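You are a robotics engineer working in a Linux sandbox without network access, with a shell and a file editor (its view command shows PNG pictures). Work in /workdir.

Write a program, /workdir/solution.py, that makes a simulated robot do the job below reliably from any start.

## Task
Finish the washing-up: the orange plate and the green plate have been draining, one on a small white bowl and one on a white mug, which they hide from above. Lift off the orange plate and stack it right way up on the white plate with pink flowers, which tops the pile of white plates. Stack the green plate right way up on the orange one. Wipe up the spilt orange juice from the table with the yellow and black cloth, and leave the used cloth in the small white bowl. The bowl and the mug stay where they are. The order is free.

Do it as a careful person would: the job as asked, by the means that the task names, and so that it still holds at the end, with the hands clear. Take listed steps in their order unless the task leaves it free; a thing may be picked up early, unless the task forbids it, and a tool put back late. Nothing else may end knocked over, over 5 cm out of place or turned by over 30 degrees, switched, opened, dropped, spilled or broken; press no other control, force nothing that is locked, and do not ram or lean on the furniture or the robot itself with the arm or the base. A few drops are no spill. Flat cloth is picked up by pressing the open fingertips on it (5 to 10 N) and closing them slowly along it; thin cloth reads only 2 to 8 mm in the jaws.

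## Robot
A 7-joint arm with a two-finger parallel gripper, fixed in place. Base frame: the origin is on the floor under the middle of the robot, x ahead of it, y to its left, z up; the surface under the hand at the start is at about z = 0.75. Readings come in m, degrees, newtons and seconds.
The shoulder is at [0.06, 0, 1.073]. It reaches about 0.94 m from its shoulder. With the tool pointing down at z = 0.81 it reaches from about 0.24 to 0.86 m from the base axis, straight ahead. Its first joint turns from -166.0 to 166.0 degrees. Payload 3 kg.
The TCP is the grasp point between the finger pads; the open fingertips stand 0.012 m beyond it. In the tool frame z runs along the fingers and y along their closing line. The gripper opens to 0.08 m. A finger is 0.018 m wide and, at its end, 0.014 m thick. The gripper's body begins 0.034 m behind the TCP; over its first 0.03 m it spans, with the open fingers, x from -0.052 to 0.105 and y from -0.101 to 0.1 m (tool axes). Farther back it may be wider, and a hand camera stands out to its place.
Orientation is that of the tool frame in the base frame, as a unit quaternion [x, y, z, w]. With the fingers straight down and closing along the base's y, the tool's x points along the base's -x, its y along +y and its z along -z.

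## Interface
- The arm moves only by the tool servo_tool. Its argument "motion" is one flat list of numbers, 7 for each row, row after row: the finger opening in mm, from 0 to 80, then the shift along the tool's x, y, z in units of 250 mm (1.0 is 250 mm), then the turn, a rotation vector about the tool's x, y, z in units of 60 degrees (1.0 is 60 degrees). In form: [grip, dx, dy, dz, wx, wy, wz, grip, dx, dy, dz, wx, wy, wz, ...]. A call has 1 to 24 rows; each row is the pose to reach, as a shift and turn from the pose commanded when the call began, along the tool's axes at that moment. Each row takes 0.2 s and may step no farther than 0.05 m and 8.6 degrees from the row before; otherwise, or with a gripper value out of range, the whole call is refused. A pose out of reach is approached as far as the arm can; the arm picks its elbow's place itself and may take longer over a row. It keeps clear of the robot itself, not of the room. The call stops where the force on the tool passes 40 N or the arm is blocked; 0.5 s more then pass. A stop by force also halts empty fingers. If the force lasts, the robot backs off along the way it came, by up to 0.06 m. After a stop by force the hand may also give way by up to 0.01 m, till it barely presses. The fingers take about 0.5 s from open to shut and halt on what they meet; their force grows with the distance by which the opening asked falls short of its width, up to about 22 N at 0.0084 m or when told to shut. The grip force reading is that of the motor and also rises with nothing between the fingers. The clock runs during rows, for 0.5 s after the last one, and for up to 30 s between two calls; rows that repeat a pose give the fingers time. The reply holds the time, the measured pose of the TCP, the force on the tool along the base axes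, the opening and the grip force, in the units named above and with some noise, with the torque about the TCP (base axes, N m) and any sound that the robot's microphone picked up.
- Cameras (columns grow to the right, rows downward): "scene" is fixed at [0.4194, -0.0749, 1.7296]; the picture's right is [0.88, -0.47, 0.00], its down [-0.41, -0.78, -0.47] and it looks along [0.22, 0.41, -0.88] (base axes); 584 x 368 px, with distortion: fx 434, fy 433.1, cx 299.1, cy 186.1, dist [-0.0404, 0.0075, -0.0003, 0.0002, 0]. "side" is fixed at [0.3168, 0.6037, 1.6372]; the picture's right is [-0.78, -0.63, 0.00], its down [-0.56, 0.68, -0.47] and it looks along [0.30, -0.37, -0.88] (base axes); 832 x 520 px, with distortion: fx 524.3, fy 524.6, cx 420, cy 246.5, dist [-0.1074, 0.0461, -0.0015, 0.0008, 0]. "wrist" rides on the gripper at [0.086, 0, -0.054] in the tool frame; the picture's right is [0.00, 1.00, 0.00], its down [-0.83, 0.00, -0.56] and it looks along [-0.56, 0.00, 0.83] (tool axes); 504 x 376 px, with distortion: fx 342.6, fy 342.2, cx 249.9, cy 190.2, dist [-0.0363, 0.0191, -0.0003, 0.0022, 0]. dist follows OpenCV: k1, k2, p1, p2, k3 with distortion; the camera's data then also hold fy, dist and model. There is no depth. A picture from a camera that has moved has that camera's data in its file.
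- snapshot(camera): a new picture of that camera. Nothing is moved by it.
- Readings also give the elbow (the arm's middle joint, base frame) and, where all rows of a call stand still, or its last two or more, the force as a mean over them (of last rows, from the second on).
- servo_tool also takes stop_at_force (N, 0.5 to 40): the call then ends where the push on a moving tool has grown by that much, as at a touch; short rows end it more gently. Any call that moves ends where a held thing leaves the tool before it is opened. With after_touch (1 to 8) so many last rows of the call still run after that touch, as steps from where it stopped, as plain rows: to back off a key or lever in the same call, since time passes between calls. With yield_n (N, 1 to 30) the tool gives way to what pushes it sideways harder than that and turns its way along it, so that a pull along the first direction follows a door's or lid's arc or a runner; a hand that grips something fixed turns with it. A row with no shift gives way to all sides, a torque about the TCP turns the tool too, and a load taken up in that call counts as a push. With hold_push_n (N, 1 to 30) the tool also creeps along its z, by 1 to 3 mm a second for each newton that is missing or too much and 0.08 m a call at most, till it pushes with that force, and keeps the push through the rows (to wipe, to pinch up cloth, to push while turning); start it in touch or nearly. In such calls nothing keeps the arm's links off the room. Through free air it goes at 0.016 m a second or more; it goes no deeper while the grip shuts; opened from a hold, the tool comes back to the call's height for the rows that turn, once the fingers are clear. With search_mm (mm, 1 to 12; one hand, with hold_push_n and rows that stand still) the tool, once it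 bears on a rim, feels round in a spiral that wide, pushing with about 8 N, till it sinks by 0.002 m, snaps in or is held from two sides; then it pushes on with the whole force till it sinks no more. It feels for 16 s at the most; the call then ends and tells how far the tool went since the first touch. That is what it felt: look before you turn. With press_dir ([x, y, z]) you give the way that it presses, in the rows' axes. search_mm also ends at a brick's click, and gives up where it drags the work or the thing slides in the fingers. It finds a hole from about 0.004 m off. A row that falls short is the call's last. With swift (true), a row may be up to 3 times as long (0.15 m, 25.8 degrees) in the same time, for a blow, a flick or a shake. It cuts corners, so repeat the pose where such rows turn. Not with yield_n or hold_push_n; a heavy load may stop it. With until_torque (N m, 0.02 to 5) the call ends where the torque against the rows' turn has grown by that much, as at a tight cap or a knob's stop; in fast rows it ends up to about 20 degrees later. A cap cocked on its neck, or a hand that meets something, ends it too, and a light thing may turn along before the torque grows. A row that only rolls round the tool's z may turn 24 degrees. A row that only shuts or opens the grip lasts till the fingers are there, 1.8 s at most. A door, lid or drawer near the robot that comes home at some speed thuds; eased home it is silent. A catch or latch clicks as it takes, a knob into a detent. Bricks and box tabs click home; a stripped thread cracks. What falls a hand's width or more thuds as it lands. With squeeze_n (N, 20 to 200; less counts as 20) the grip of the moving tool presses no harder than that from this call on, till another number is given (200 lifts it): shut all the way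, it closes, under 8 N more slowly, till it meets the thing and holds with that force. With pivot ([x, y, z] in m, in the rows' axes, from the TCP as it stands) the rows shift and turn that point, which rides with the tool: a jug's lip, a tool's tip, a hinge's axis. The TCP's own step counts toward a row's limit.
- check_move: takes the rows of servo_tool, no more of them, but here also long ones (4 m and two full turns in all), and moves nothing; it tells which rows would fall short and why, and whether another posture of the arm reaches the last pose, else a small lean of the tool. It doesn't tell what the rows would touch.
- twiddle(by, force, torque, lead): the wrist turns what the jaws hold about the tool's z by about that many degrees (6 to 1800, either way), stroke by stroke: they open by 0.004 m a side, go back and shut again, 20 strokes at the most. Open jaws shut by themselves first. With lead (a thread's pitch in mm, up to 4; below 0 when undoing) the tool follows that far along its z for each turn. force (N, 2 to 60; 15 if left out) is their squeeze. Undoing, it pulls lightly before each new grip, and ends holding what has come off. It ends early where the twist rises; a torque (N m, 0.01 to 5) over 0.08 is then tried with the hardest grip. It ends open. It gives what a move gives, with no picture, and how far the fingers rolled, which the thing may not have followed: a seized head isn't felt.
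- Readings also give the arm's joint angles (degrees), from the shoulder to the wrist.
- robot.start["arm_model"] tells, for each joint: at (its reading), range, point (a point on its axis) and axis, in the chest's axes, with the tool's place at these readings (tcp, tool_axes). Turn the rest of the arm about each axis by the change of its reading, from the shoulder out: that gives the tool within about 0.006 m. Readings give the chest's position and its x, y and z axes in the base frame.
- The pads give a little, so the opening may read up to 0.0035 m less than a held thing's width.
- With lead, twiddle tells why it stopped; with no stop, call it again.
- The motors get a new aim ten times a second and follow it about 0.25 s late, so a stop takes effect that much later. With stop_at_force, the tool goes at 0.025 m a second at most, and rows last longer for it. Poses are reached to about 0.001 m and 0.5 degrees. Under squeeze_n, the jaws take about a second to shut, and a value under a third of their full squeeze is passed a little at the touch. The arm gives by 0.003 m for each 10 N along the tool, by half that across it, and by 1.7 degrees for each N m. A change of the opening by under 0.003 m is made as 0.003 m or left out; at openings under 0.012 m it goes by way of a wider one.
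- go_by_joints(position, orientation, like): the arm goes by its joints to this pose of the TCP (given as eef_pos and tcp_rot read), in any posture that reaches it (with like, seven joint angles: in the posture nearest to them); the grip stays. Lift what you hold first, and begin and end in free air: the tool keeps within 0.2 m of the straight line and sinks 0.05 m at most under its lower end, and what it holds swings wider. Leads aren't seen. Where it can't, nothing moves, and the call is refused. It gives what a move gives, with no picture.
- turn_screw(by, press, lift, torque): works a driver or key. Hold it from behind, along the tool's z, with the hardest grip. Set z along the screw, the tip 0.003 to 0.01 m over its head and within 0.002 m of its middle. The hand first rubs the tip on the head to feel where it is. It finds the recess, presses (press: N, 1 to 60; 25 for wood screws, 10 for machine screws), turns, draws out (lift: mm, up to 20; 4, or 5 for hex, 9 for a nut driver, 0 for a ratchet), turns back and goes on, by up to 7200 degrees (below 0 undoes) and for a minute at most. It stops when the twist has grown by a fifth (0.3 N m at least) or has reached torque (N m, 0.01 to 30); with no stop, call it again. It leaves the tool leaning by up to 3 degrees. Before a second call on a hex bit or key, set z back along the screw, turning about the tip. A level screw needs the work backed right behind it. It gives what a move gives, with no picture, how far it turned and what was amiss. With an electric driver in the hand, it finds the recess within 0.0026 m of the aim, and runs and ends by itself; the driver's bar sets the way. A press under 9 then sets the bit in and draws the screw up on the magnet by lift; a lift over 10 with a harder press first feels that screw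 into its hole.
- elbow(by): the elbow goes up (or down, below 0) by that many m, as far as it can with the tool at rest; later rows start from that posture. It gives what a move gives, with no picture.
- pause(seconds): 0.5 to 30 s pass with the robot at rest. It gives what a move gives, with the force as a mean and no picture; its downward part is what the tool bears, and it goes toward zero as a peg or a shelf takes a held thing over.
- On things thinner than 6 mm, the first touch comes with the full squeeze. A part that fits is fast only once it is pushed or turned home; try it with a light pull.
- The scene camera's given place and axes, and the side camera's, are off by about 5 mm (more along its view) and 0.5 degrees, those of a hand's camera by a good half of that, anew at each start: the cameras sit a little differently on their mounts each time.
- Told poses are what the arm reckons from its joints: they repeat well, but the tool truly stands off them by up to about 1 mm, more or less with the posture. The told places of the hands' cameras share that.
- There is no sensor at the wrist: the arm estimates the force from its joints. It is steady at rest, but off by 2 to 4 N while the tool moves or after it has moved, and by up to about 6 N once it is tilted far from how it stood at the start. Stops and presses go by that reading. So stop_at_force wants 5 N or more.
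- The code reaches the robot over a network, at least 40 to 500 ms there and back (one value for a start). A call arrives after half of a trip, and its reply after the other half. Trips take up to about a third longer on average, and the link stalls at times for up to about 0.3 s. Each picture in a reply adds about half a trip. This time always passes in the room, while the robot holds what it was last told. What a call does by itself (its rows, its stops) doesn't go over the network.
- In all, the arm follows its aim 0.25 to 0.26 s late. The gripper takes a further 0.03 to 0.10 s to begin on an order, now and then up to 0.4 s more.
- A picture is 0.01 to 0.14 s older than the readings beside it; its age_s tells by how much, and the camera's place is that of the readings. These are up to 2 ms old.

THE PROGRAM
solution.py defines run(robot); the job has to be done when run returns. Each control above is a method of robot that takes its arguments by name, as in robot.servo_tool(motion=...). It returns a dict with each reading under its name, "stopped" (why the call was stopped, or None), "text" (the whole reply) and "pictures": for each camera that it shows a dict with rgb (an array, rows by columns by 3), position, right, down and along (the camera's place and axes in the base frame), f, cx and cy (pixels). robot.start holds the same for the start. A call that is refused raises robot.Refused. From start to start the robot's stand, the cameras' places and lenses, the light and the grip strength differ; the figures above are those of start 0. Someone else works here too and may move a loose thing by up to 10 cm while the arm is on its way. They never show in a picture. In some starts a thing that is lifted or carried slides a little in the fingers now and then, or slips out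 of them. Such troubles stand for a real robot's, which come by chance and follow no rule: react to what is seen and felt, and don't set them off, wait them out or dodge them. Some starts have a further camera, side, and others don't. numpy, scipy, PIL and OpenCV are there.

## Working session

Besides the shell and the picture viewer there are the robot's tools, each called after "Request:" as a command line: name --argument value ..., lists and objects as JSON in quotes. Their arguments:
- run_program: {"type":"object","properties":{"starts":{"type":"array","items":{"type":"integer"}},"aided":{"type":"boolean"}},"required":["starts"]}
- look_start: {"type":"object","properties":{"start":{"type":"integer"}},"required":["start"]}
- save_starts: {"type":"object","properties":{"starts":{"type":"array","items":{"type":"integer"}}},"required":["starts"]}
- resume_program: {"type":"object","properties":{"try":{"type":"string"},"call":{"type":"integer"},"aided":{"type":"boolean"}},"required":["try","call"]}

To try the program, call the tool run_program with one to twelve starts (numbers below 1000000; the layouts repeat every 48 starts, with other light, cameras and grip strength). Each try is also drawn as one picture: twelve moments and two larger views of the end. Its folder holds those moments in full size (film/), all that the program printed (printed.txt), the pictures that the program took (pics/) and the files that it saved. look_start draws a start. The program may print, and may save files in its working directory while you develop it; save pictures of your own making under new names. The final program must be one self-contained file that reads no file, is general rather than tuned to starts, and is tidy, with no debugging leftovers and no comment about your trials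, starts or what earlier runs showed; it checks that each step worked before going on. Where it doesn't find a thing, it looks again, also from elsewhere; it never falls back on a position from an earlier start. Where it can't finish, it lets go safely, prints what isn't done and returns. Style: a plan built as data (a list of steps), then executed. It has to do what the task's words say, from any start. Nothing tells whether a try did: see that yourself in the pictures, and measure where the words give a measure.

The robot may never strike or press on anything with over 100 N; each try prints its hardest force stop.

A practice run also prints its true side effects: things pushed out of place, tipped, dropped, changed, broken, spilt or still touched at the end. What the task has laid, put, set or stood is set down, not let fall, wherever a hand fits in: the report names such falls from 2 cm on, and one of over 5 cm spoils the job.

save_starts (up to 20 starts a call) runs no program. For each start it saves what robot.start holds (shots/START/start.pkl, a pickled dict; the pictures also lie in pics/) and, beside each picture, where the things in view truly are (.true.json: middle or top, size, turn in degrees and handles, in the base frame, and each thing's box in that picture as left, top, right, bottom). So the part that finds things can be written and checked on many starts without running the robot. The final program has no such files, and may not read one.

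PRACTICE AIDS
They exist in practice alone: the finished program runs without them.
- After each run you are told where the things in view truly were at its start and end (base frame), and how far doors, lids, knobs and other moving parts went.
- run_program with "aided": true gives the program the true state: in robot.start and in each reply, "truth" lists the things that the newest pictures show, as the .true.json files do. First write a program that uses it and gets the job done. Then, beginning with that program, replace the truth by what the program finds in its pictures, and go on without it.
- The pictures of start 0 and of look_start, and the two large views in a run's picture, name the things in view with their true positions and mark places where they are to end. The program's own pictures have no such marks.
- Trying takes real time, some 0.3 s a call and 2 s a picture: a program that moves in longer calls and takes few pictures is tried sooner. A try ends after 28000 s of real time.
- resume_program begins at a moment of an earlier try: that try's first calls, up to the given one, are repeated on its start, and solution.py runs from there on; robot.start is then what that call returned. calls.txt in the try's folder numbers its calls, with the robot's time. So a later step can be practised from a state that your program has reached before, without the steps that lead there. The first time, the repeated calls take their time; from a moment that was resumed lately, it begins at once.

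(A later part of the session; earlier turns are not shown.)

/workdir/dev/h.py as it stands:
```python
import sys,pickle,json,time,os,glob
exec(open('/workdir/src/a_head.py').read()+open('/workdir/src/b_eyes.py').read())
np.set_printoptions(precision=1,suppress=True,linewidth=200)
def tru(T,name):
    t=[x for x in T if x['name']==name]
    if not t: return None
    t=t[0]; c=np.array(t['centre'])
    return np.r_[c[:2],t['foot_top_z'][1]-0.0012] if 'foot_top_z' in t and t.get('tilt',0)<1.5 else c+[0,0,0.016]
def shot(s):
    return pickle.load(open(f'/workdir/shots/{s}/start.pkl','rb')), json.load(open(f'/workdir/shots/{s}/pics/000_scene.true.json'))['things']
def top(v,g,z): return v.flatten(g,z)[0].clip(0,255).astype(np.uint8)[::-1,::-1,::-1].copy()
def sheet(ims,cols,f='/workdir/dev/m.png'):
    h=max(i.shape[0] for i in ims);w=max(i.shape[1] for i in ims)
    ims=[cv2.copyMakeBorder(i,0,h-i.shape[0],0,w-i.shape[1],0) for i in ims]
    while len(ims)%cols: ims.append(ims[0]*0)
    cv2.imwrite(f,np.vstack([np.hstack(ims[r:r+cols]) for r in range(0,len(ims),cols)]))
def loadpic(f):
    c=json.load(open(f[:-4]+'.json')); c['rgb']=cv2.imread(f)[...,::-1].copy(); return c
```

```bash
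cd /workdir && cat src/c_arm.py src/d_kitchen.py
```

```text
# -------------------------------------------------------------------------------------- moving

@dataclass(frozen=True)
class Pose:
    """A place of the tool; the columns of axes are the tool's x, y and z."""
    position: np.ndarray
    axes: np.ndarray

    def at(self, local):
        return self.position + np.asarray(local) @ self.axes.T

    def local(self, point):
        return (point - self.position) @ self.axes

    def moved(self, shift):
        return Pose(self.position + shift, self.axes)

    def back(self, distance):
        return self.moved(-distance * self.axes[:, 2])

    def raised_to(self, z):
        return self.moved(UP * max(z - self.position[2], 0.0))

    def turn_to(self, other):
        return Rotation.from_matrix(self.axes.T @ other.axes).as_rotvec()

    def towards(self, other, share):
        return Pose(self.position + share * (other.position - self.position),
                    self.axes @ turn(share * self.turn_to(other)))

    def gap_to(self, other):
        """Distance and angle to another pose."""
        return np.linalg.norm(other.position - self.position), np.degrees(np.linalg.norm(self.turn_to(other)))


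def edge_on(ahead, pitch, normal=UP):
    """Tool axes with the fingers pitched down from ahead, one above the other."""
    cos, sin = np.cos(np.radians(pitch)), np.sin(np.radians(pitch))
    y, z = ahead * sin + normal * cos, ahead * cos - normal * sin
    return np.column_stack([np.cross(y, z), y, z])


def overhead(point, lean=0.0, twist=0.0):
    """Tool axes for working at a point from above, with the fingers leaning away from the robot."""
    return edge_on(heading(azimuth_of(point)), 90 - lean) @ turn(UP * np.radians(twist - 90))


def placed(axes, local, point):
    """The pose with these axes that puts a point of the tool frame on a point of the room."""
    return Pose(point - axes @ local, axes)


HAND = np.array([(x, y, z) for x in (-0.035, 0.035) for y in (-0.101, -0.05, 0.05, 0.101) for z in (-0.034, -0.09)]
                + [(0.105, y, z) for y in (-0.045, 0.045) for z in (-0.034, -0.09)]
                + [(x, y, -0.17) for x in (-0.045, 0.045) for y in (-0.045, 0.045)])
FINGER_TIPS = np.array([(0.0, y, 0.012) for y in (-0.03, 0.03)])


def clearance(points, obstacles, floor=TABLE):
    """The least distance from the points to the floor and to upright cylinders (top middle, radius)."""
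    gaps = [points[:, 2] - floor]
    for top, radius in obstacles:
        gaps.append(np.maximum(np.linalg.norm(points[:, :2] - top[:2], axis=1) - radius, points[:, 2] - top[2]))
    return float(np.min(gaps))


class Arm:
    """Moves the tool and keeps the newest readings."""

    def __init__(self, robot):
        self.robot, self.reading = robot, robot.start
        self.model = {key: np.array(robot.start["arm_model"][key], float)
                      for key in ("at", "range", "point", "axis", "tcp", "tool_axes")}
        self.opening = OPEN

    @property
    def pose(self):
        return Pose(np.array(self.reading["eef_pos"]), Rotation.from_quat(self.reading["tcp_rot"]).as_matrix())

    @property
    def holding(self):
        return self.opening == 0 and self.reading["finger_gap"] > 0.0012

    def chain(self, joints):
        """The tool's pose at these joint angles, and its Jacobian."""
        spin, shift = np.array(self.reading["chest axes"]).T, np.array(self.reading["chest position"])
        points, axes = [], []
        for point, axis, angle in zip(self.model["point"], self.model["axis"], joints - self.model["at"]):
            points.append(spin @ point + shift)
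            axes.append(spin @ axis)
            spin = spin @ turn(axis * np.radians(angle))
            shift = points[-1] - spin @ point
        tool = Pose(spin @ self.model["tcp"] + shift, spin @ self.model["tool_axes"].T)
        return tool, np.hstack([np.cross(axes, tool.position - points), 0.3 * np.array(axes)]).T

    def posture(self, pose):
        """Joint angles that reach the pose with the elbow up and room to spare, or None."""
        low, high = self.model["range"].T + np.array([[8.0], [-8.0]])
        low[3] = 40
        bearing = azimuth_of(pose.position)
        easy = np.array([bearing, 20, 0, 110, 0, 60, wrap(bearing - azimuth_of(-pose.axes[:, 0]) + 60) - 60])
        joints = easy.copy()
        for count in range(70):
            tool, jacobian = self.chain(joints)
            error = np.r_[pose.position - tool.position, 0.3 * tool.axes @ tool.turn_to(pose)]
            inverse = jacobian.T @ np.linalg.inv(jacobian @ jacobian.T + 1e-3 * np.eye(6))
            drift = np.radians(easy - joints) * [0, 0, 0.3, 0, 0.03, 0, 0] * (count < 40)
            change = np.degrees(drift + inverse @ (error - jacobian @ drift))
            joints = np.clip(joints + change / max(1, abs(change).max() / 15), low, high)
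        return joints if np.linalg.norm(error) < 0.002 else None

    def first_reachable(self, poses, lift=0.0):
        for pose in poses:
            if all(self.posture(pose.moved(height * UP)) is not None for height in {0.0, lift}):
                return pose
        raise Trouble("the place is out of the arm's reach")

    def send(self, way, openings, **options):
        here = self.pose
        rows = [[opening * 1000, *(here.local(pose.position) / 0.25), *(np.degrees(here.turn_to(pose)) / 60)]
                for pose, opening in zip(way, openings)]
        self.opening = openings[-1]
        self.reading = self.robot.servo_tool(motion=np.ravel(rows).tolist(), **options)
        return not self.reading["stopped"] and ("hold_push_n" in options or self.is_at(way[-1]))

    def is_at(self, pose, within=0.015):
        distance, angle = self.pose.gap_to(pose)
        return distance < within and angle < 5

    def glide(self, *poses, opening=None, step=0.04, swing=7.0, **options):
        """Go straight through the poses.  False if a touch, a slip or the arm's reach ends it early."""
        way = [self.pose]
        for pose in poses:
            last = way[-1]
            count = int(max(last.gap_to(pose) / np.array([step, swing]))) + 1
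            way += [last.towards(pose, k / count) for k in range(1, count + 1)]
        opening = self.opening if opening is None else opening
        parts = (way[k:k + 24] for k in range(1, len(way), 24))
        return all(self.send(part, [opening] * len(part), **options) for part in parts)

    def move(self, *poses, **options):
        """Like glide, for moves that have to arrive."""
        if not self.glide(*poses, **options) and not self.is_at(poses[-1]):
            raise Trouble(f"a move ended early: {self.reading['stopped'] or 'out of reach'}")

    def grip(self, opening, rows=3, gradual=False, **options):
        openings = np.linspace(self.opening if gradual else opening, opening, rows + 1)[1:]
        self.send([self.pose] * rows, openings, **options)

    def rise(self):
        if self.pose.position[2] < FREE_AIR - 0.01:
            here = self.pose.raised_to(FREE_AIR)
            self.glide(here) or self.glide(here.moved(-0.08 * heading(azimuth_of(here.position))))

    def travel(self, pose):
        """Go through free air to a pose, in a good posture."""
        self.rise()
        above = pose.raised_to(FREE_AIR)
        middle = heading(azimuth_of(pose.position)) * 0.5 + UP * (FREE_AIR + 0.08)
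        if not self.swing(above):
            self.swing(Pose(middle, above.axes)) or self.swing(Pose(middle, overhead(middle)))
            self.move(above)
        if above.gap_to(pose)[0] > 0:
            self.move(pose)

    def swing(self, pose):
        joints = self.posture(pose)
        if joints is None:
            return False
        try:
            self.reading = self.robot.go_by_joints(
                position=pose.position.tolist(), like=joints.tolist(),
                orientation=Rotation.from_matrix(pose.axes).as_quat().tolist())
        except self.robot.Refused:
            return False
        return self.pose.gap_to(pose)[0] < 0.01


# -------------------------------------------------------------------------------------- skills

LOOKOUTS = [np.array([x, y, TABLE]) for x in (0.55, 0.8) for y in (0.35, 0.0, -0.35)]
LEANS = (0, 10, -10, 20, -20, 30, 40)
BITE = 0.012                            # how far the TCP goes in over a plate's edge
EDGE = np.array([0.0, 0.0, -BITE])      # a held plate's edge in the tool frame
DIP = 7.5                               # a plate is set down with its far side this much lower
CLOTH_DROP = 0.2                        # the cloth hangs less than this below the TCP, held by its middle
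CLOTH_LENGTH = 0.32                     # and less than this, held by an edge


def sight_line(distance):
    """The point of the tool frame that the hand camera sees best, at this distance."""
    return np.array([0.116, 0.0, -0.054]) + distance * np.array([-0.56, 0.0, 0.83])


def around(first, step, count):
    """first, then values ever farther to both sides of it."""
    return sorted(first + step * np.arange(-count, count + 1), key=lambda value: abs(value - first))


@dataclass
class Hold:
    """A plate in the fingers: its rim's middle in the tool frame, and where it was taken from."""
    kind: Kind
    home: np.ndarray
    azimuth: float

    def __post_init__(self):
        slope = np.radians(self.kind.slope)
        self.middle = EDGE + self.kind.radius * np.array([0.0, np.sin(slope), np.cos(slope)])
        self.normal = np.array([0.0, np.cos(slope), -np.sin(slope)])

    def pose(self, centre, azimuth, dip):
        return placed(edge_on(heading(azimuth), self.kind.slope + dip), self.middle, centre)

    def disc(self, pose):
        normal = pose.axes @ self.normal
        spread = np.array([0.012, 0.012, 0.004, 0.06, 0.06])
        return Disc(self.kind, [*pose.at(self.middle), *(normal[:2] / normal[2])], spread)

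    def outline(self, pose):
        """Points on the hand, the plate's rim and its foot."""
        disc, angles = self.disc(pose), np.linspace(0, 2 * np.pi, 12, endpoint=False)
        return np.vstack([pose.at(HAND), disc.ring(angles, self.kind.radius),
                          disc.ring(angles, self.kind.radius / 2, self.kind.height)])

    def way(self, pose, end, azimuth):
        """Poses that take the plate's middle to end, never below it, and turn the hand to the azimuth."""
        start, first = pose.at(self.middle), azimuth_of(pose.axes[:, 2])
        start[2] = max(start[2], end[2])
        return [self.pose(start + share * (end - start), first + share * wrap(azimuth - first),
                          2 + share * (DIP - 2)) for share in np.linspace(0, 1, 9)]

    def setting_down(self, rest, azimuth):
        """The pose just over the plate's place of rest, and the pose with the hand tipped up from there."""
        goal = rest + 0.012 * UP + (0.002 - self.kind.drift) * heading(azimuth)
        low = next(pose for pose in (self.pose(goal, azimuth, dip) for dip in np.arange(DIP, 90, 3))
                   if clearance(pose.at(HAND), []) > 0.004)
        return low, tipped(low.at(EDGE), azimuth, 70, 0.004)


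def tipped(edge, azimuth, pitch, lift):
    """The pose of half open fingers whose lower pad bears this edge."""
    return placed(edge_on(heading(azimuth), pitch), EDGE - [0, 0.0185, 0], edge + lift * UP)


def rim_grasp(plate, azimuth):
    """The pose that takes a plate by its rim, as flat as the hand's bulk above the table allows."""
    kind, ahead = plate.kind, plate.inward(azimuth)
    point = plate.centre - (kind.radius - BITE) * ahead
    point -= (0.0008 + BITE * np.tan(np.radians(kind.slope))) * plate.normal
    poses = (Pose(point, edge_on(ahead, pitch, plate.normal)) for pitch in np.arange(kind.slope + 1, 120, 1.5))
    return next(pose for pose in poses if pose.at(HAND)[:, 2].min() > TABLE + 0.007)


class Kitchen:
    """The skills that the plan is made of, and the checks that go with them."""

    def __init__(self, robot):
        self.arm, self.eyes = Arm(robot), Eyes(robot)
        self.stands = []                # what the plates were lifted off, as obstacles
        self.hold = None                # the plate in the fingers
        self.bad_sides = []             # azimuths from which the fingers failed to get a plate
        self.spill = None               # the juice as it was found
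        self.wet = None                 # what is left of it

    # ---- looking

    def view(self, point, twist=0.0, distance=0.36):
        """Aim the hand camera at a point and take a picture with every camera."""
        poses = (placed(overhead(point, lean, spin), sight_line(distance), point)
                 for spin in (twist, 0) for lean in LEANS)
        self.arm.travel(self.arm.first_reachable(poses))
        return self.eyes.look()

    def locate(self, name, detect, last=None):
        """Find a thing and see it from close by, or three times from afar; detect(views) gives it or None."""
        thing = last or detect(self.eyes.look())
        lookouts, from_afar = list(LOOKOUTS), []
        for twist in (0, 30, -30) * 4:
            if not thing and not lookouts:
                break
            aim = thing.centre if thing else lookouts.pop(0)
            thing = detect(self.view(aim, twist))
            if thing:
                agreed = sum(apart(thing.centre, other) < 0.015 for other in from_afar)
                if apart(thing.centre, aim) < 0.08 or agreed > 1:
                    return thing
                from_afar.append(thing.centre)
        raise Trouble(f"the {name} is nowhere to be seen")

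    def locate_disc(self, kind):
        return self.locate(kind.name, lambda views: self.eyes.find(kind, views), self.eyes.discs.get(kind))

    def obstacles(self, *but):
        """The known things on the table as upright cylinders, without the given kinds."""
        things = [(disc.centre + UP * disc.kind.radius * np.sin(np.radians(disc.tilt)),
                   disc.kind.radius + (0.035 if disc.kind.flowers else 0.0))
                  for kind, disc in self.eyes.discs.items() if kind not in but]
        return things + self.stands

    def survey(self):
        views = self.eyes.look()
        for kind in (ORANGE, GREEN, FLOWERED):
            self.eyes.find(kind, views)

    # ---- plates

    def stack(self, kind, base_kind):
        plate = self.eyes.discs.get(kind) or self.locate_disc(kind)
        base = self.eyes.discs.get(base_kind)
        if not base or apart(plate.centre, base.centre) > kind.radius + base_kind.radius:
            base = self.locate_disc(base_kind)
        plate = self.locate_disc(kind)
        if apart(plate.centre, base.centre) < 0.06:
            self.nudge(plate, base)
            return
        self.take_plate(plate)
        if apart(plate.centre, base.centre) > 0.25:     # the lifted plate doesn't hide the base
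            base = self.eyes.find(base_kind, self.eyes.look()) or base
        self.put_plate(base.centre + kind.seat * UP, azimuth_of(base.centre) - 55)

    def is_stacked(self, kind, base_kind):
        plate, base = self.locate_disc(kind), self.eyes.discs[base_kind]
        above = plate.centre[2] - base.centre[2] - kind.seat
        return apart(plate.centre, base.centre) < 0.016 and abs(above) < 0.015 and plate.tilt < 9

    def grasp_azimuth(self, plate):
        """A side from which the hand can get at the plate's rim, as near to crosswise as may be."""
        obstacles = self.obstacles(plate.kind)
        for room in (0.015, 0.002):
            for azimuth in around(azimuth_of(plate.centre) - 102, 8, 22):
                grasp = rim_grasp(plate, azimuth)
                poses = (grasp, grasp.back(0.05), grasp.back(0.08).raised_to(FREE_AIR))
                points = np.vstack([pose.at(HAND) for pose in poses[:2]] + [grasp.at(FINGER_TIPS)])
                fits = clearance(points, obstacles, floor=0.0) > room and points[:, 2].min() > TABLE - 0.003
                tried = any(abs(wrap(azimuth - other)) < 20 for other in self.bad_sides)
                if fits and not tried and all(self.arm.posture(pose) is not None for pose in poses):
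                    return azimuth
        raise Trouble(f"there is no room to grasp the {plate.kind.name}")

    def take_plate(self, plate):
        arm, kind = self.arm, plate.kind
        azimuth, expected = self.grasp_azimuth(plate), plate.centre
        arm.travel(rim_grasp(plate, azimuth).back(0.08).raised_to(FREE_AIR))
        plate = self.eyes.find(kind, self.eyes.look())
        if not plate or apart(plate.centre, expected) > 0.02:
            raise Trouble(f"the {kind.name} has moved")
        if not self.pinch_rim(plate, rim_grasp(plate, azimuth)):
            self.bad_sides.append(azimuth)
            raise Trouble(f"the fingers didn't get the {kind.name}")
        self.hold, self.bad_sides = Hold(kind, plate.centre, azimuth), []
        del self.eyes.discs[kind]
        if plate.centre[2] - kind.height > TABLE + 0.03 and plate.tilt < 3:
            self.stands.append((plate.centre - 0.018 * UP, BOWL.radius))
        clear = 0.03 * UP - 0.06 * plate.normal * [1, 1, 0]        # up, and along its slope if it leans
        level = (self.hold.pose(plate.centre + clear + 0.03 * UP, side, 2).raised_to(TABLE + 0.135)
                 for side in around(azimuth, 10, 9))
        self.carry(arm.pose.moved(clear), arm.first_reachable(level, lift=0.05), step=0.015, swing=5)

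    def pinch_rim(self, plate, grasp):
        """Feel the way in to the grasp and shut the fingers.  Draws back and gives False if that fails."""
        arm, above = self.arm, self.arm.pose
        if not arm.glide(grasp.back(0.05), opening=0.035, step=0.02, stop_at_force=12):
            arm.move(above)
            return False
        guess = Disc(plate.kind, plate.pose, np.array([0.02, 0.02, 0.003, 0.02, 0.02]))
        seen = self.eyes.follow(guess, self.eyes.look())
        if not seen or apart(seen.centre, plate.centre) > 0.008:
            raise Trouble(f"the {plate.kind.name} has moved")
        arm.glide(grasp, step=0.015, stop_at_force=12)
        if arm.is_at(grasp, 0.008):
            arm.grip(0)
        if not arm.holding:
            arm.grip(0.035)
            arm.move(grasp.back(0.05), step=0.015)
        return arm.holding

    def carry(self, *poses, **options):
        """Move with a thing in the fingers; only a move that feels its way may end early."""
        self.arm.glide(*poses, **options)
        if not self.arm.holding:
            name, self.hold = self.hold.kind.name if self.hold else "cloth", None
            raise Trouble(f"the {name} isn't in the fingers")
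        if not {"stop_at_force", "hold_push_n"} & set(options) and not self.arm.is_at(poses[-1]):
            raise Trouble(f"a move ended early: {self.arm.reading['stopped'] or 'out of reach'}")

    def put_plate(self, rest, preferred):
        """Carry the held plate, no higher than need be, and set it down with its rim's middle at rest."""
        arm, hold = self.arm, self.hold
        azimuth = next((azimuth for azimuth in around(preferred, 5, 10)
                        if all(arm.posture(pose) is not None for pose in hold.setting_down(rest, azimuth))), None)
        if azimuth is None:
            raise Trouble(f"the place for the {hold.kind.name} is out of reach")
        for height in rest[2] + np.arange(0.055, 0.2, 0.01):
            way = hold.way(arm.pose, np.array([*rest[:2], height]), azimuth)
            if min(clearance(hold.outline(pose), self.obstacles()) for pose in way) > 0.015:
                break
        self.carry(*way, step=0.03, swing=5)
        seen = self.eyes.follow(hold.disc(arm.pose), self.eyes.look())
        if seen:
            hold.middle = arm.pose.local(seen.centre)
        low, _ = hold.setting_down(rest, azimuth)
        self.carry(low.moved(0.02 * UP), step=0.015, stop_at_force=12)
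        for force in (6, 10):
            if not arm.is_at(low, 0.005):
                self.carry(low, step=0.01, stop_at_force=force)
        if not arm.is_at(low, 0.03):
            self.carry(way[-1], step=0.015)
            raise Trouble(f"something is in the way of the {hold.kind.name}")
        self.release_plate(azimuth)
        self.eyes.discs[hold.kind] = Disc(hold.kind, [*rest, 0, 0])

    def release_plate(self, azimuth):
        """Open upward, tip the hand so that the edge slides off the lower finger, and draw back."""
        arm, held = self.arm, self.arm.pose
        self.hold = None
        for opening in (0.014, 0.026, 0.04):
            arm.glide(held.moved(held.axes[:, 1] * (opening - 0.003) / 2), opening=opening)
        pitch = np.degrees(np.arcsin(-held.axes[2, 2]))
        arm.glide(*(tipped(held.at(EDGE), azimuth, pitch + share * (76 - pitch), 0.004 * share)
                    for share in (1 / 3, 2 / 3, 1)), swing=6)
        arm.glide(arm.pose.moved(-0.02 * heading(azimuth)), step=0.003)
        arm.glide(arm.pose.moved(-0.01 * heading(azimuth) + 0.14 * UP), step=0.03)

    def nudge(self, plate, base):
        """Press the shut fingertips on a plate that lies off its base and slide it home."""
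        arm = self.arm
        shift = (base.centre - plate.centre) * [1, 1, 0]
        point = plate.centre + shift / 2 - 0.04 * heading(azimuth_of(plate.centre)) - 0.025 * UP
        press = arm.first_reachable(Pose(point, overhead(point, lean)) for lean in LEANS)
        arm.travel(press.moved(0.07 * UP))
        arm.grip(0)
        arm.glide(press, step=0.008, stop_at_force=5)
        arm.glide(arm.pose.moved(shift), step=0.003, hold_push_n=5)
        arm.move(arm.pose.moved(0.07 * UP))

    # ---- cloth

    def find_spill(self):
        self.spill = self.wet = self.locate("spilt juice", lambda views: self.eyes.patch(spot_spill, views))

    def working_pose(self, point, sweep=0.0):
        """Fingers down on a point, or a little short of one out of reach, with room to sweep round it."""
        obstacles = [(top, radius + sweep) for top, radius in self.obstacles()]
        poses = [Pose(point - short * heading(azimuth_of(point)), overhead(point, lean, twist))
                 for short in (0, 0.03, 0.06) for lean in (0, 10, 20, -10) for twist in around(0, 30, 6)]
        poses.sort(key=lambda pose: -min(round(clearance(pose.at(HAND), obstacles, floor=0.0), 2), 0.0))
        return self.arm.first_reachable(poses, lift=CLOTH_DROP)

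    def take_cloth(self):
        arm = self.arm
        cloth = self.locate("cloth", lambda views: self.eyes.patch(spot_cloth, views))
        point = np.array([*cloth.centre[:2], TABLE + 0.012])
        bowl = self.eyes.discs.get(BOWL)
        if bowl and apart(point, bowl.centre) < BOWL.radius + 0.045:       # pinch well clear of its rim
            outward = heading(azimuth_of(point - bowl.centre))
            if apart(point, bowl.centre) < BOWL.radius - 0.01:
                point = bowl.centre + 0.01 * outward - 0.026 * UP
            else:
                point[:2] = (bowl.centre + (BOWL.radius + 0.045) * outward)[:2]
        press = self.working_pose(point)
        arm.travel(press.raised_to(FREE_AIR))
        arm.move(press.moved(0.17 * UP), opening=OPEN)
        seen = self.eyes.patch(spot_cloth, self.eyes.look())
        if not seen or apart(seen.centre, cloth.centre) > 0.035:
            raise Trouble("the cloth has moved")
        arm.move(press.moved(0.05 * UP))
        arm.glide(press, step=0.005, stop_at_force=7)
        arm.grip(0, rows=10, gradual=True)
        arm.grip(0, rows=2)
        self.carry(press.moved(0.05 * UP), press.moved(CLOTH_DROP * UP), step=0.025)

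    def wipe(self):
        arm = self.arm
        if not arm.holding:
            self.take_cloth()
        reach = float(np.clip(self.wet.radius - 0.01, 0.02, 0.06))
        press = self.working_pose(self.wet.centre + 0.014 * UP, reach)
        self.turn_over_to(press.moved(CLOTH_DROP * UP))
        self.carry(press.moved(0.05 * UP), step=0.025)
        self.carry(press, step=0.005, stop_at_force=7)
        for radius in (0.55 * reach, reach):
            middle = press.raised_to(arm.pose.position[2])
            self.carry(*(middle.moved(radius * heading(angle)) for angle in range(0, 401, 20)), middle,
                       step=0.048, hold_push_n=7)
        self.carry(press.moved(CLOTH_DROP * UP), step=0.03)

    def turn_over_to(self, pose):
        """Carry the cloth to a pose, turning the wrist the way that its range allows."""
        here = self.arm.pose
        ends = [self.arm.reading["joint angles"], self.arm.posture(pose)]
        halfway = self.arm.chain(np.mean(ends, axis=0))[0].axes if ends[1] is not None else pose.axes
        self.carry(Pose((here.position + pose.position) / 2, halfway), pose, swing=8)

    def is_dry(self):
        """Step aside, so that the cloth hides nothing, and look for juice that is left."""
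        axes, spill = self.arm.pose.axes, self.spill
        for side in (0.18, -0.18, 0.26, -0.26):
            pose = placed(axes, sight_line(0.4) + [0, side, 0], spill.centre)
            if self.arm.posture(pose) is None:
                continue
            self.carry(pose)
            looks = [spot_remains(view, Grid(), self.eyes.discs.values(), spill) for view in self.eyes.look()]
            left = [patch for shown, patch in looks if shown > 0.7 and patch and patch.area > 0.06 * spill.area]
            if left:
                self.wet = max(left, key=lambda patch: patch.area)
                return False
            if any(shown > 0.9 for shown, _ in looks):
                return True
        return False

    def stow_cloth(self):
        arm = self.arm
        if not arm.holding:
            if self.is_stowed():
                return
            self.take_cloth()
        bowl = self.eyes.find(BOWL, self.eyes.look()) or self.eyes.discs[BOWL]
        low = Pose(bowl.centre - 0.02 * UP, arm.pose.axes)
        if any(arm.posture(low.moved(lift * UP)) is None for lift in (0, CLOTH_LENGTH)):
            low = self.working_pose(low.position)
        high = arm.first_reachable(low.moved(lift * UP) for lift in (CLOTH_LENGTH, CLOTH_DROP))
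        arm.glide(arm.pose.raised_to(high.position[2]))
        self.turn_over_to(high)
        coil = [(0.15 - 0.11 * share) * UP + 0.03 * np.sin(np.pi * share) ** 0.5 * heading(540 * share)
                for share in np.linspace(0, 1, 22)]
        self.carry(*map(low.moved, coil), step=0.02)
        self.carry(low, step=0.005, stop_at_force=6)
        arm.grip(0.05, rows=4, gradual=True)
        arm.move(arm.pose.moved(0.06 * UP), step=0.012)

    def is_stowed(self):
        bowl = self.eyes.discs[BOWL]
        views = self.view(bowl.centre)
        bowl = self.eyes.find(BOWL, views) or self.eyes.follow(Disc(BOWL, bowl.pose), views)
        if not bowl:
            return False
        inside, outside = spot_overhang(next(view for view in views if view.camera == "wrist"), bowl)
        return inside > 0.0005 and outside < 0.0003

    # ---- after trouble

    def recover(self):
        """Put a held plate back where it came from, else down where it is, and take the hand up."""
        with suppress(Trouble, self.arm.robot.Refused):
            if self.hold and self.arm.holding:
                self.put_plate(self.hold.home, self.hold.azimuth)
        if self.hold:
            self.let_go()
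        self.arm.rise()

    def let_go(self):
        """Lay down whatever is still in the fingers and take the hand clear."""
        arm = self.arm
        if arm.holding:
            arm.glide(arm.pose.moved((TABLE + 0.03 - arm.pose.position[2]) * UP), step=0.01, stop_at_force=7)
            if self.hold:
                self.release_plate(azimuth_of(arm.pose.axes[:, 2]))
            else:
                arm.grip(OPEN)
        self.hold = None
        arm.rise()
```

```bash
cd /workdir && cat src/e_plan.py; cat dev/wiped.py
```

```text
# ---------------------------------------------------------------------------------------- plan

@dataclass(frozen=True)
class Step:
    goal: str
    act: Callable
    check: Callable = None              # a step without one raises Trouble where it fails
    things: tuple = ()
    needs: tuple = ()                   # goals that have to be reached first
    attempts: int = 4


ORANGE_STACKED = "stack the orange plate on the flowered plate"
BOWL_FOUND = "find the white bowl"
SPILL_FOUND = "find the spilt juice"

PLAN = [
    Step(ORANGE_STACKED, Kitchen.stack, Kitchen.is_stacked, (ORANGE, FLOWERED)),
    Step("stack the green plate on the orange plate", Kitchen.stack, Kitchen.is_stacked, (GREEN, ORANGE),
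         needs=(ORANGE_STACKED,)),
    Step(BOWL_FOUND, Kitchen.locate_disc, things=(BOWL,), attempts=2),
    Step(SPILL_FOUND, Kitchen.find_spill, attempts=2),
    Step("wipe up the juice with the cloth", Kitchen.wipe, Kitchen.is_dry, needs=(SPILL_FOUND,), attempts=5),
    Step("leave the cloth in the white bowl", Kitchen.stow_cloth, Kitchen.is_stowed,
         needs=(BOWL_FOUND, SPILL_FOUND)),
]


def carry_out(kitchen, step):
    """Act until the step's check holds.  Returns None, or the reason why it doesn't."""
    reason = None
    for _ in range(step.attempts):
        try:
            step.act(kitchen, *step.things)
            if not step.check or step.check(kitchen, *step.things):
                return None
            reason = "it doesn't look done"
        except (Trouble, kitchen.arm.robot.Refused) as trouble:
            reason = str(trouble)
            kitchen.recover()
        print(f"Not yet ({step.goal}): {reason}.")
    return reason


def run(robot):
    kitchen = Kitchen(robot)
    kitchen.survey()
    failed = {}
    for step in PLAN:
        blocked = any(goal in failed for goal in step.needs)
        reason = "an earlier step isn't done" if blocked else carry_out(kitchen, step)
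        if reason:
            failed[step.goal] = reason
    kitchen.let_go()
    for goal, reason in failed.items():
        print(f"Not done: {goal} ({reason}).")
    if not failed:
        print("The washing-up is finished.")
exec(open('/workdir/dev/h.py').read())
ims=[]
for run in sys.argv[1:]:
    fs=sorted(glob.glob(f'{run}/pics/*.png'),key=lambda f:int(f.split('/')[-1].split('_')[0])); cam=lambda f:f.split('_')[-1][:-4]
    pick=lambda n,k:[f for f in fs if cam(f)==n][k]
    V=lambda f:View(cam(f),loadpic(f),np.zeros(6))
    has_side=any(cam(f)=='side' for f in fs[3:])
    y0=None
    for f in fs[:12]:
        s=cam(f)!='wrist' and spot_rim(V(f),ORANGE,Grid.around([.58,.16],0.25,0.003))
        if s: y0=min((.11,.16,.21),key=lambda y:abs(y-s.disc.centre[1])); break
    c=np.array([.55,y0+.295]); b=np.array([.58,y0])
    o='side' if has_side else 'scene'
    row=[(pick(o,1),c,TABLE),(pick('scene',-1),c,TABLE),(pick(o,-1),c,TABLE),(pick('wrist',-3),c,TABLE),(pick('wrist',-1),b,0.81)]
    for f,p,z in row:
        im=top(V(f),Grid.around(p,0.12,0.0015),z); im=(255*(im/255.)**0.7).astype(np.uint8)
        cv2.putText(im,run.split('start')[1]+' '+f.split('/')[-1][:-4],(2,12),0,0.4,(255,255,0),1); ims.append(im[:160,:160])
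sheet(ims,10 if len(ims)>5 else 5)
```

View /workdir/dev/m.png

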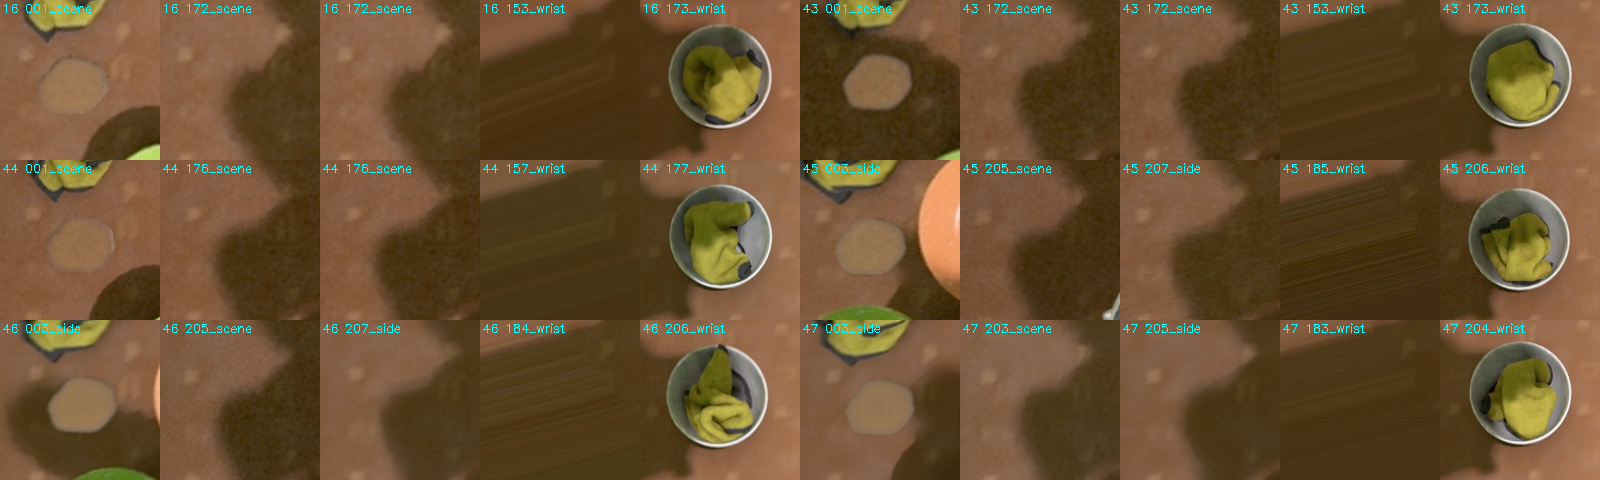

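Request:
run_program --starts '[96,97,98,100,101,103,104,105,110,113,120,131]' --aided false

```text
start 96: the program ran to its end; ended at 240 s after 135 calls; force stops 0; side effects: none; picture: runs/019_start96/film.png
truly, at the start (base frame, m): plastic plate middle [0.58, 0.21, 0.819], turned -90.0 degrees; flowered plate middle [0.886, 0.261, 0.802], turned -90.0 degrees; ribbed plate middle [0.39, 0.35, 0.847], turned -90.0 degrees; microfibre cloth middle [0.715, 0.513, 0.768], its own corners [[0.607, 0.546, 0.755], [0.715, 0.51, 0.753], [0.763, 0.473, 0.753], [0.717, 0.51, 0.791]], 31% lying open; cereal bowl middle [0.58, 0.21, 0.784], turned -90.0 degrees; enamel mug middle [0.39, 0.335, 0.79], turned -90.0 degrees
truly, at the end (base frame, m): plastic plate middle [0.885, 0.265, 0.814], turned -47.0 degrees; flowered plate middle [0.886, 0.262, 0.802], turned -90.0 degrees; ribbed plate middle [0.889, 0.262, 0.82], turned -65.0 degrees; microfibre cloth middle [0.583, 0.209, 0.792], its own corners [[0.538, 0.177, 0.781], [0.593, 0.22, 0.801], [0.595, 0.128, 0.823], [0.588, 0.248, 0.768]], 18% lying open; cereal bowl middle [0.58, 0.21, 0.784], turned -90.0 degrees; hanging loop middle [0.609, 0.12, 0.814]; enamel mug middle [0.39, 0.335, 0.79], turned -90.0 degrees; tumbler middle [0.61, -0.025, 0.796], turned -90.0 degrees; tumbler middle [0.622, -0.118, 0.796], turned -90.0 degrees
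truly, parts that move: room door turns from 0 (shut) to 85 (open) degrees: 0 at the start, 0 to 0 on the way, 0 at the end
The washing-up is finished.

start 97: the program ran to its end; ended at 204 s after 135 calls; force stops 0; side effects: none; picture: runs/019_start97/film.png
truly, at the start (base frame, m): plastic plate middle [0.58, 0.11, 0.819], turned -90.0 degrees; flowered plate middle [0.886, 0.161, 0.802], turned -90.0 degrees; ribbed plate middle [0.39, 0.25, 0.847], turned -90.0 degrees; microfibre cloth middle [0.715, 0.413, 0.768], its own corners [[0.606, 0.446, 0.755], [0.715, 0.41, 0.753], [0.763, 0.373, 0.753], [0.717, 0.41, 0.791]], 31% lying open; cereal bowl middle [0.58, 0.11, 0.784], turned -90.0 degrees; enamel mug middle [0.39, 0.235, 0.79], turned -90.0 degrees
truly, at the end (base frame, m): plastic plate middle [0.885, 0.164, 0.814], turned -43.0 degrees; flowered plate middle [0.886, 0.162, 0.802], turned -90.0 degrees; ribbed plate middle [0.891, 0.163, 0.821], turned -64.0 degrees; microfibre cloth middle [0.575, 0.12, 0.794], its own corners [[0.55, 0.079, 0.771], [0.577, 0.134, 0.791], [0.625, 0.083, 0.78], [0.522, 0.143, 0.812]], 20% lying open; cereal bowl middle [0.58, 0.11, 0.784], turned -90.0 degrees; enamel mug middle [0.39, 0.235, 0.79], turned -90.0 degrees; tumbler middle [0.61, -0.125, 0.796], turned -90.0 degrees; tumbler middle [0.622, -0.218, 0.796], turned -90.0 degrees
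truly, parts that move: room door turns from 0 (shut) to 85 (open) degrees: 0 at the start, 0 to 0 on the way, 0 at the end
The washing-up is finished.

start 98: the program ran to its end; ended at 217 s after 135 calls; force stops 0; side effects: none; picture: runs/019_start98/film.png
truly, at the start (base frame, m): plastic plate middle [0.58, 0.16, 0.819], turned -90.0 degrees; flowered plate middle [0.886, 0.211, 0.802], turned -90.0 degrees; ribbed plate middle [0.39, 0.3, 0.847], turned -90.0 degrees; microfibre cloth middle [0.715, 0.463, 0.768], its own corners [[0.607, 0.496, 0.755], [0.715, 0.46, 0.753], [0.763, 0.423, 0.753], [0.717, 0.46, 0.791]], 31% lying open; tumbler middle [0.61, -0.075, 0.796], turned -90.0 degrees; tumbler middle [0.622, -0.168, 0.796], turned -90.0 degrees; spoon middle [0.548, -0.39, 0.759], turned 93.0 degrees; spoon middle [0.592, -0.39, 0.759], turned 88.0 degrees; fork middle [0.636, -0.39, 0.761], turned 92.0 degrees
truly, at the end (base frame, m): plastic plate middle [0.882, 0.218, 0.815], turned -44.0 degrees; flowered plate middle [0.885, 0.213, 0.802], turned -89.0 degrees; ribbed plate middle [0.884, 0.219, 0.821], turned -66.0 degrees; microfibre cloth middle [0.581, 0.164, 0.792], its own corners [[0.574, 0.127, 0.766], [0.586, 0.176, 0.816], [0.605, 0.117, 0.782], [0.548, 0.201, 0.779]], 16% lying open; cereal bowl middle [0.58, 0.16, 0.784], turned -90.0 degrees; enamel mug middle [0.39, 0.285, 0.79], turned -90.0 degrees; tumbler middle [0.61, -0.075, 0.796], turned -90.0 degrees; tumbler middle [0.622, -0.168, 0.796], turned -90.0 degrees
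truly, parts that move: room door turns from 0 (shut) to 85 (open) degrees: 0 at the start, 0 to 0 on the way, 0 at the end
The washing-up is finished.

start 100: the program ran to its end; ended at 181 s after 135 calls; force stops 0; side effects: none; picture: runs/019_start100/film.png
truly, at the start (base frame, m): plastic plate middle [0.58, 0.21, 0.819], turned -90.0 degrees; flowered plate middle [0.886, 0.262, 0.802], turned -90.0 degrees; ribbed plate middle [0.39, 0.35, 0.847], turned -90.0 degrees; microfibre cloth middle [0.715, 0.514, 0.768], its own corners [[0.606, 0.546, 0.755], [0.715, 0.51, 0.753], [0.763, 0.473, 0.753], [0.717, 0.51, 0.791]], 31% lying open; tumbler middle [0.61, -0.025, 0.796], turned -90.0 degrees; enamel mug middle [0.39, 0.335, 0.79], turned -90.0 degrees; tumbler middle [0.622, -0.118, 0.796], turned -90.0 degrees
truly, at the end (base frame, m): plastic plate middle [0.885, 0.264, 0.814], turned -47.0 degrees; flowered plate middle [0.886, 0.262, 0.802], turned -90.0 degrees; ribbed plate middle [0.885, 0.265, 0.82], turned -66.0 degrees; microfibre cloth middle [0.571, 0.218, 0.79], its own corners [[0.565, 0.197, 0.761], [0.591, 0.228, 0.794], [0.555, 0.162, 0.791], [0.555, 0.212, 0.762]], 17% lying open; cereal bowl middle [0.575, 0.216, 0.784], turned -90.0 degrees; hanging loop middle [0.548, 0.159, 0.807]; enamel mug middle [0.39, 0.335, 0.79], turned -90.0 degrees; tumbler middle [0.61, -0.025, 0.796], turned -90.0 degrees; tumbler middle [0.622, -0.118, 0.796], turned -90.0 degrees
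truly, parts that move: room door turns from 0 (shut) to 85 (open) degrees: 0 at the start, 0 to 0 on the way, 0 at the end
The washing-up is finished.

start 101: the program ran to its end; ended at 179 s after 135 calls; force stops 0; side effects: none; picture: runs/019_start101/film.png
truly, at the start (base frame, m): plastic plate middle [0.58, 0.11, 0.819], turned -90.0 degrees; flowered plate middle [0.886, 0.161, 0.802], turned -90.0 degrees; ribbed plate middle [0.39, 0.25, 0.847], turned -90.0 degrees; microfibre cloth middle [0.715, 0.413, 0.768], its own corners [[0.606, 0.446, 0.755], [0.715, 0.41, 0.753], [0.763, 0.373, 0.753], [0.717, 0.41, 0.791]], 31% lying open; enamel mug middle [0.39, 0.235, 0.79], turned -90.0 degrees; hanging loop middle [0.754, 0.345, 0.753]; tumbler middle [0.61, -0.125, 0.796], turned -90.0 degrees; large soup plate middle [0.88, 0.17, 0.787], turned -90.0 degrees
truly, at the end (base frame, m): plastic plate middle [0.885, 0.165, 0.814], turned -42.0 degrees; flowered plate middle [0.886, 0.162, 0.802], turned -90.0 degrees; ribbed plate middle [0.89, 0.164, 0.821], turned -65.0 degrees; microfibre cloth middle [0.571, 0.112, 0.792], its own corners [[0.546, 0.085, 0.769], [0.569, 0.133, 0.789], [0.616, 0.065, 0.794], [0.542, 0.139, 0.774]], 15% lying open; cereal bowl middle [0.578, 0.11, 0.784], turned -90.0 degrees; hanging loop middle [0.593, 0.067, 0.779]; enamel mug middle [0.39, 0.235, 0.79], turned -90.0 degrees; tumbler middle [0.61, -0.125, 0.796], turned -90.0 degrees; tumbler middle [0.622, -0.218, 0.796], turned -90.0 degrees
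truly, parts that move: room door turns from 0 (shut) to 85 (open) degrees: 0 at the start, 0 to 0 on the way, 0 at the end
The washing-up is finished.

start 103: the program ran to its end; ended at 219 s after 135 calls; force stops 0; side effects: none; picture: runs/019_start103/film.png
truly, at the start (base frame, m): plastic plate middle [0.58, 0.16, 0.819], turned -90.0 degrees; flowered plate middle [0.886, 0.211, 0.802], turned -90.0 degrees; ribbed plate middle [0.39, 0.3, 0.847], turned -90.0 degrees; microfibre cloth middle [0.715, 0.463, 0.768], its own corners [[0.607, 0.496, 0.755], [0.715, 0.46, 0.753], [0.763, 0.423, 0.753], [0.717, 0.46, 0.791]], 31% lying open; cereal bowl middle [0.58, 0.16, 0.784], turned -90.0 degrees; enamel mug middle [0.39, 0.285, 0.79], turned -90.0 degrees
truly, at the end (base frame, m): plastic plate middle [0.886, 0.215, 0.814], turned -45.0 degrees; flowered plate middle [0.886, 0.212, 0.802], turned -90.0 degrees; ribbed plate middle [0.889, 0.215, 0.821], turned -67.0 degrees; microfibre cloth middle [0.582, 0.165, 0.794], its own corners [[0.568, 0.117, 0.773], [0.575, 0.177, 0.813], [0.62, 0.132, 0.78], [0.546, 0.174, 0.766]], 15% lying open; cereal bowl middle [0.58, 0.16, 0.784], turned -90.0 degrees; enamel mug middle [0.39, 0.285, 0.79], turned -90.0 degrees; tumbler middle [0.61, -0.075, 0.796], turned -90.0 degrees; tumbler middle [0.622, -0.168, 0.796], turned -90.0 degrees
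truly, parts that move: room door turns from 0 (shut) to 85 (open) degrees: 0 at the start, 0 to 0 on the way, 0 at the end
The washing-up is finished.

start 104: the program ran to its end; ended at 181 s after 139 calls; force stops 0; side effects: none; picture: runs/019_start104/film.png
truly, at the start (base frame, m): plastic plate middle [0.58, 0.21, 0.819], turned -90.0 degrees; flowered plate middle [0.886, 0.261, 0.802], turned -90.0 degrees; ribbed plate middle [0.39, 0.35, 0.847], turned -90.0 degrees; microfibre cloth middle [0.715, 0.513, 0.768], its own corners [[0.607, 0.546, 0.755], [0.715, 0.51, 0.753], [0.763, 0.473, 0.753], [0.717, 0.51, 0.791]], 31% lying open; cereal bowl middle [0.58, 0.21, 0.784], turned -90.0 degrees; enamel mug middle [0.39, 0.335, 0.79], turned -90.0 degrees
truly, at the end (base frame, m): plastic plate middle [0.886, 0.265, 0.814], turned -47.0 degrees; flowered plate middle [0.887, 0.261, 0.802], turned -90.0 degrees; ribbed plate middle [0.889, 0.265, 0.82], turned -66.0 degrees; microfibre cloth middle [0.576, 0.198, 0.791], its own corners [[0.585, 0.196, 0.762], [0.55, 0.196, 0.793], [0.639, 0.211, 0.789], [0.563, 0.166, 0.773]], 18% lying open; cereal bowl middle [0.58, 0.207, 0.784], turned -90.0 degrees; hanging loop middle [0.629, 0.192, 0.785]; enamel mug middle [0.39, 0.335, 0.79], turned -90.0 degrees; tumbler middle [0.61, -0.025, 0.796], turned -90.0 degrees; tumbler middle [0.622, -0.118, 0.796], turned -90.0 degrees
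truly, parts that move: room door turns from 0 (shut) to 85 (open) degrees: 0 at the start, 0 to 0 on the way, 0 at the end
The washing-up is finished.

start 105: the program ran to its end; ended at 214 s after 135 calls; force stops 0; side effects: none; picture: runs/019_start105/film.png
truly, at the start (base frame, m): plastic plate middle [0.58, 0.11, 0.819], turned -90.0 degrees; flowered plate middle [0.886, 0.162, 0.802], turned -90.0 degrees; ribbed plate middle [0.39, 0.25, 0.847], turned -90.0 degrees; microfibre cloth middle [0.715, 0.414, 0.768], its own corners [[0.606, 0.446, 0.755], [0.715, 0.41, 0.753], [0.763, 0.373, 0.753], [0.717, 0.41, 0.791]], 31% lying open; enamel mug middle [0.39, 0.235, 0.79], turned -90.0 degrees; tumbler middle [0.61, -0.125, 0.796], turned -90.0 degrees; tumbler middle [0.622, -0.218, 0.796], turned -90.0 degrees
truly, at the end (base frame, m): plastic plate middle [0.885, 0.165, 0.814], turned -43.0 degrees; flowered plate middle [0.886, 0.162, 0.802], turned -90.0 degrees; ribbed plate middle [0.89, 0.165, 0.821], turned -66.0 degrees; microfibre cloth middle [0.581, 0.113, 0.793], its own corners [[0.558, 0.072, 0.773], [0.585, 0.126, 0.811], [0.631, 0.107, 0.788], [0.606, 0.131, 0.763]], 17% lying open; cereal bowl middle [0.58, 0.11, 0.784], turned -90.0 degrees; enamel mug middle [0.39, 0.235, 0.79], turned -90.0 degrees; tumbler middle [0.61, -0.125, 0.796], turned -90.0 degrees; tumbler middle [0.622, -0.218, 0.796], turned -90.0 degrees
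truly, parts that move: room door turns from 0 (shut) to 85 (open) degrees: 0 at the start, 0 to 0 on the way, 0 at the end
The washing-up is finished.

start 110: the program ran to its end; ended at 179 s after 135 calls; force stops 0; side effects: none; picture: runs/019_start110/film.png
truly, at the start (base frame, m): plastic plate middle [0.58, 0.16, 0.819], turned -90.0 degrees; flowered plate middle [0.886, 0.211, 0.802], turned -90.0 degrees; ribbed plate middle [0.39, 0.3, 0.847], turned -90.0 degrees; microfibre cloth middle [0.715, 0.463, 0.768], its own corners [[0.607, 0.496, 0.755], [0.715, 0.46, 0.753], [0.763, 0.423, 0.753], [0.717, 0.46, 0.791]], 31% lying open; cereal bowl middle [0.58, 0.16, 0.784], turned -90.0 degrees; enamel mug middle [0.39, 0.285, 0.79], turned -90.0 degrees
truly, at the end (base frame, m): plastic plate middle [0.884, 0.216, 0.814], turned -44.0 degrees; flowered plate middle [0.885, 0.213, 0.802], turned -90.0 degrees; ribbed plate middle [0.888, 0.214, 0.82], turned -67.0 degrees; microfibre cloth middle [0.583, 0.167, 0.791], its own corners [[0.555, 0.117, 0.779], [0.584, 0.183, 0.805], [0.609, 0.117, 0.779], [0.54, 0.189, 0.776]], 17% lying open; cereal bowl middle [0.58, 0.16, 0.784], turned -90.0 degrees; enamel mug middle [0.39, 0.285, 0.79], turned -90.0 degrees; tumbler middle [0.61, -0.075, 0.796], turned -90.0 degrees; tumbler middle [0.622, -0.168, 0.796], turned -90.0 degrees
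truly, parts that move: room door turns from 0 (shut) to 85 (open) degrees: 0 at the start, 0 to 0 on the way, 0 at the end
The washing-up is finished.

start 113: the program ran to its end; ended at 227 s after 171 calls; force stops 0; side effects: none; picture: runs/019_start113/film.png
truly, at the start (base frame, m): plastic plate middle [0.58, 0.11, 0.819], turned -90.0 degrees; flowered plate middle [0.886, 0.161, 0.802], turned -90.0 degrees; ribbed plate middle [0.39, 0.25, 0.847], turned -90.0 degrees; microfibre cloth middle [0.715, 0.413, 0.768], its own corners [[0.606, 0.446, 0.755], [0.715, 0.41, 0.753], [0.763, 0.373, 0.753], [0.717, 0.41, 0.791]], 31% lying open; cereal bowl middle [0.58, 0.11, 0.784], turned -90.0 degrees; enamel mug middle [0.39, 0.235, 0.79], turned -90.0 degrees
truly, at the end (base frame, m): plastic plate middle [0.885, 0.165, 0.814], turned -42.0 degrees; flowered plate middle [0.885, 0.163, 0.802], turned -90.0 degrees; ribbed plate middle [0.888, 0.165, 0.82], turned -64.0 degrees; microfibre cloth middle [0.579, 0.113, 0.793], its own corners [[0.61, 0.114, 0.766], [0.571, 0.113, 0.827], [0.629, 0.131, 0.794], [0.599, 0.093, 0.761]], 17% lying open; cereal bowl middle [0.58, 0.111, 0.784], turned -90.0 degrees; enamel mug middle [0.39, 0.235, 0.79], turned -90.0 degrees; tumbler middle [0.61, -0.125, 0.796], turned -90.0 degrees; tumbler middle [0.622, -0.218, 0.796], turned -90.0 degrees
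truly, parts that move: room door turns from 0 (shut) to 85 (open) degrees: 0 at the start, 0 to 0 on the way, 0 at the end
Not yet (leave the cloth in the white bowl): it doesn't look done.
The washing-up is finished.

start 120: the program ran to its end; ended at 184 s after 135 calls; force stops 0; side effects: none; picture: runs/019_start120/film.png
truly, at the start (base frame, m): plastic plate middle [0.58, 0.16, 0.819], turned -90.0 degrees; flowered plate middle [0.886, 0.212, 0.802], turned -90.0 degrees; ribbed plate middle [0.39, 0.3, 0.847], turned -90.0 degrees; microfibre cloth middle [0.715, 0.464, 0.768], its own corners [[0.606, 0.496, 0.755], [0.715, 0.46, 0.753], [0.763, 0.423, 0.753], [0.717, 0.46, 0.791]], 31% lying open; enamel mug middle [0.39, 0.285, 0.79], turned -90.0 degrees; tumbler middle [0.61, -0.075, 0.796], turned -90.0 degrees
truly, at the end (base frame, m): plastic plate middle [0.885, 0.215, 0.815], turned -45.0 degrees; flowered plate middle [0.886, 0.212, 0.802], turned -90.0 degrees; ribbed plate middle [0.89, 0.214, 0.821], turned -67.0 degrees; microfibre cloth middle [0.581, 0.163, 0.791], its own corners [[0.571, 0.111, 0.777], [0.579, 0.179, 0.802], [0.636, 0.124, 0.824], [0.55, 0.201, 0.778]], 16% lying open; cereal bowl middle [0.58, 0.16, 0.784], turned -90.0 degrees; hanging loop middle [0.65, 0.108, 0.822]; enamel mug middle [0.39, 0.285, 0.79], turned -90.0 degrees; tumbler middle [0.61, -0.075, 0.796], turned -90.0 degrees; tumbler middle [0.622, -0.168, 0.796], turned -90.0 degrees
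truly, parts that move: room door turns from 0 (shut) to 85 (open) degrees: 0 at the start, 0 to 0 on the way, 0 at the end
The washing-up is finished.

start 131: the program ran to its end; ended at 196 s after 135 calls; force stops 0; side effects: none; picture: runs/019_start131/film.png
truly, at the start (base frame, m): plastic plate middle [0.58, 0.16, 0.819], turned -90.0 degrees; flowered plate middle [0.886, 0.211, 0.802], turned -90.0 degrees; ribbed plate middle [0.39, 0.3, 0.847], turned -90.0 degrees; microfibre cloth middle [0.715, 0.463, 0.768], its own corners [[0.607, 0.496, 0.755], [0.715, 0.46, 0.753], [0.763, 0.423, 0.753], [0.717, 0.46, 0.791]], 31% lying open; cereal bowl middle [0.58, 0.16, 0.784], turned -90.0 degrees; enamel mug middle [0.39, 0.285, 0.79], turned -90.0 degrees; hanging loop middle [0.754, 0.395, 0.753]
truly, at the end (base frame, m): plastic plate middle [0.885, 0.215, 0.814], turned -45.0 degrees; flowered plate middle [0.886, 0.212, 0.802], turned -90.0 degrees; ribbed plate middle [0.89, 0.214, 0.821], turned -67.0 degrees; microfibre cloth middle [0.577, 0.168, 0.792], its own corners [[0.574, 0.125, 0.769], [0.578, 0.178, 0.81], [0.613, 0.121, 0.778], [0.553, 0.184, 0.766]], 16% lying open; cereal bowl middle [0.58, 0.16, 0.784], turned -90.0 degrees; enamel mug middle [0.39, 0.285, 0.79], turned -90.0 degrees; tumbler middle [0.61, -0.075, 0.796], turned -90.0 degrees; tumbler middle [0.622, -0.168, 0.796], turned -90.0 degrees
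truly, parts that move: room door turns from 0 (shut) to 85 (open) degrees: 0 at the start, 0 to 0 on the way, 0 at the end
The washing-up is finished.
```

```bash
cd /workdir && cp solution.py dev/final_019.py && python dev/wiped.py runs/019_start*
```

```text
(no output)
```

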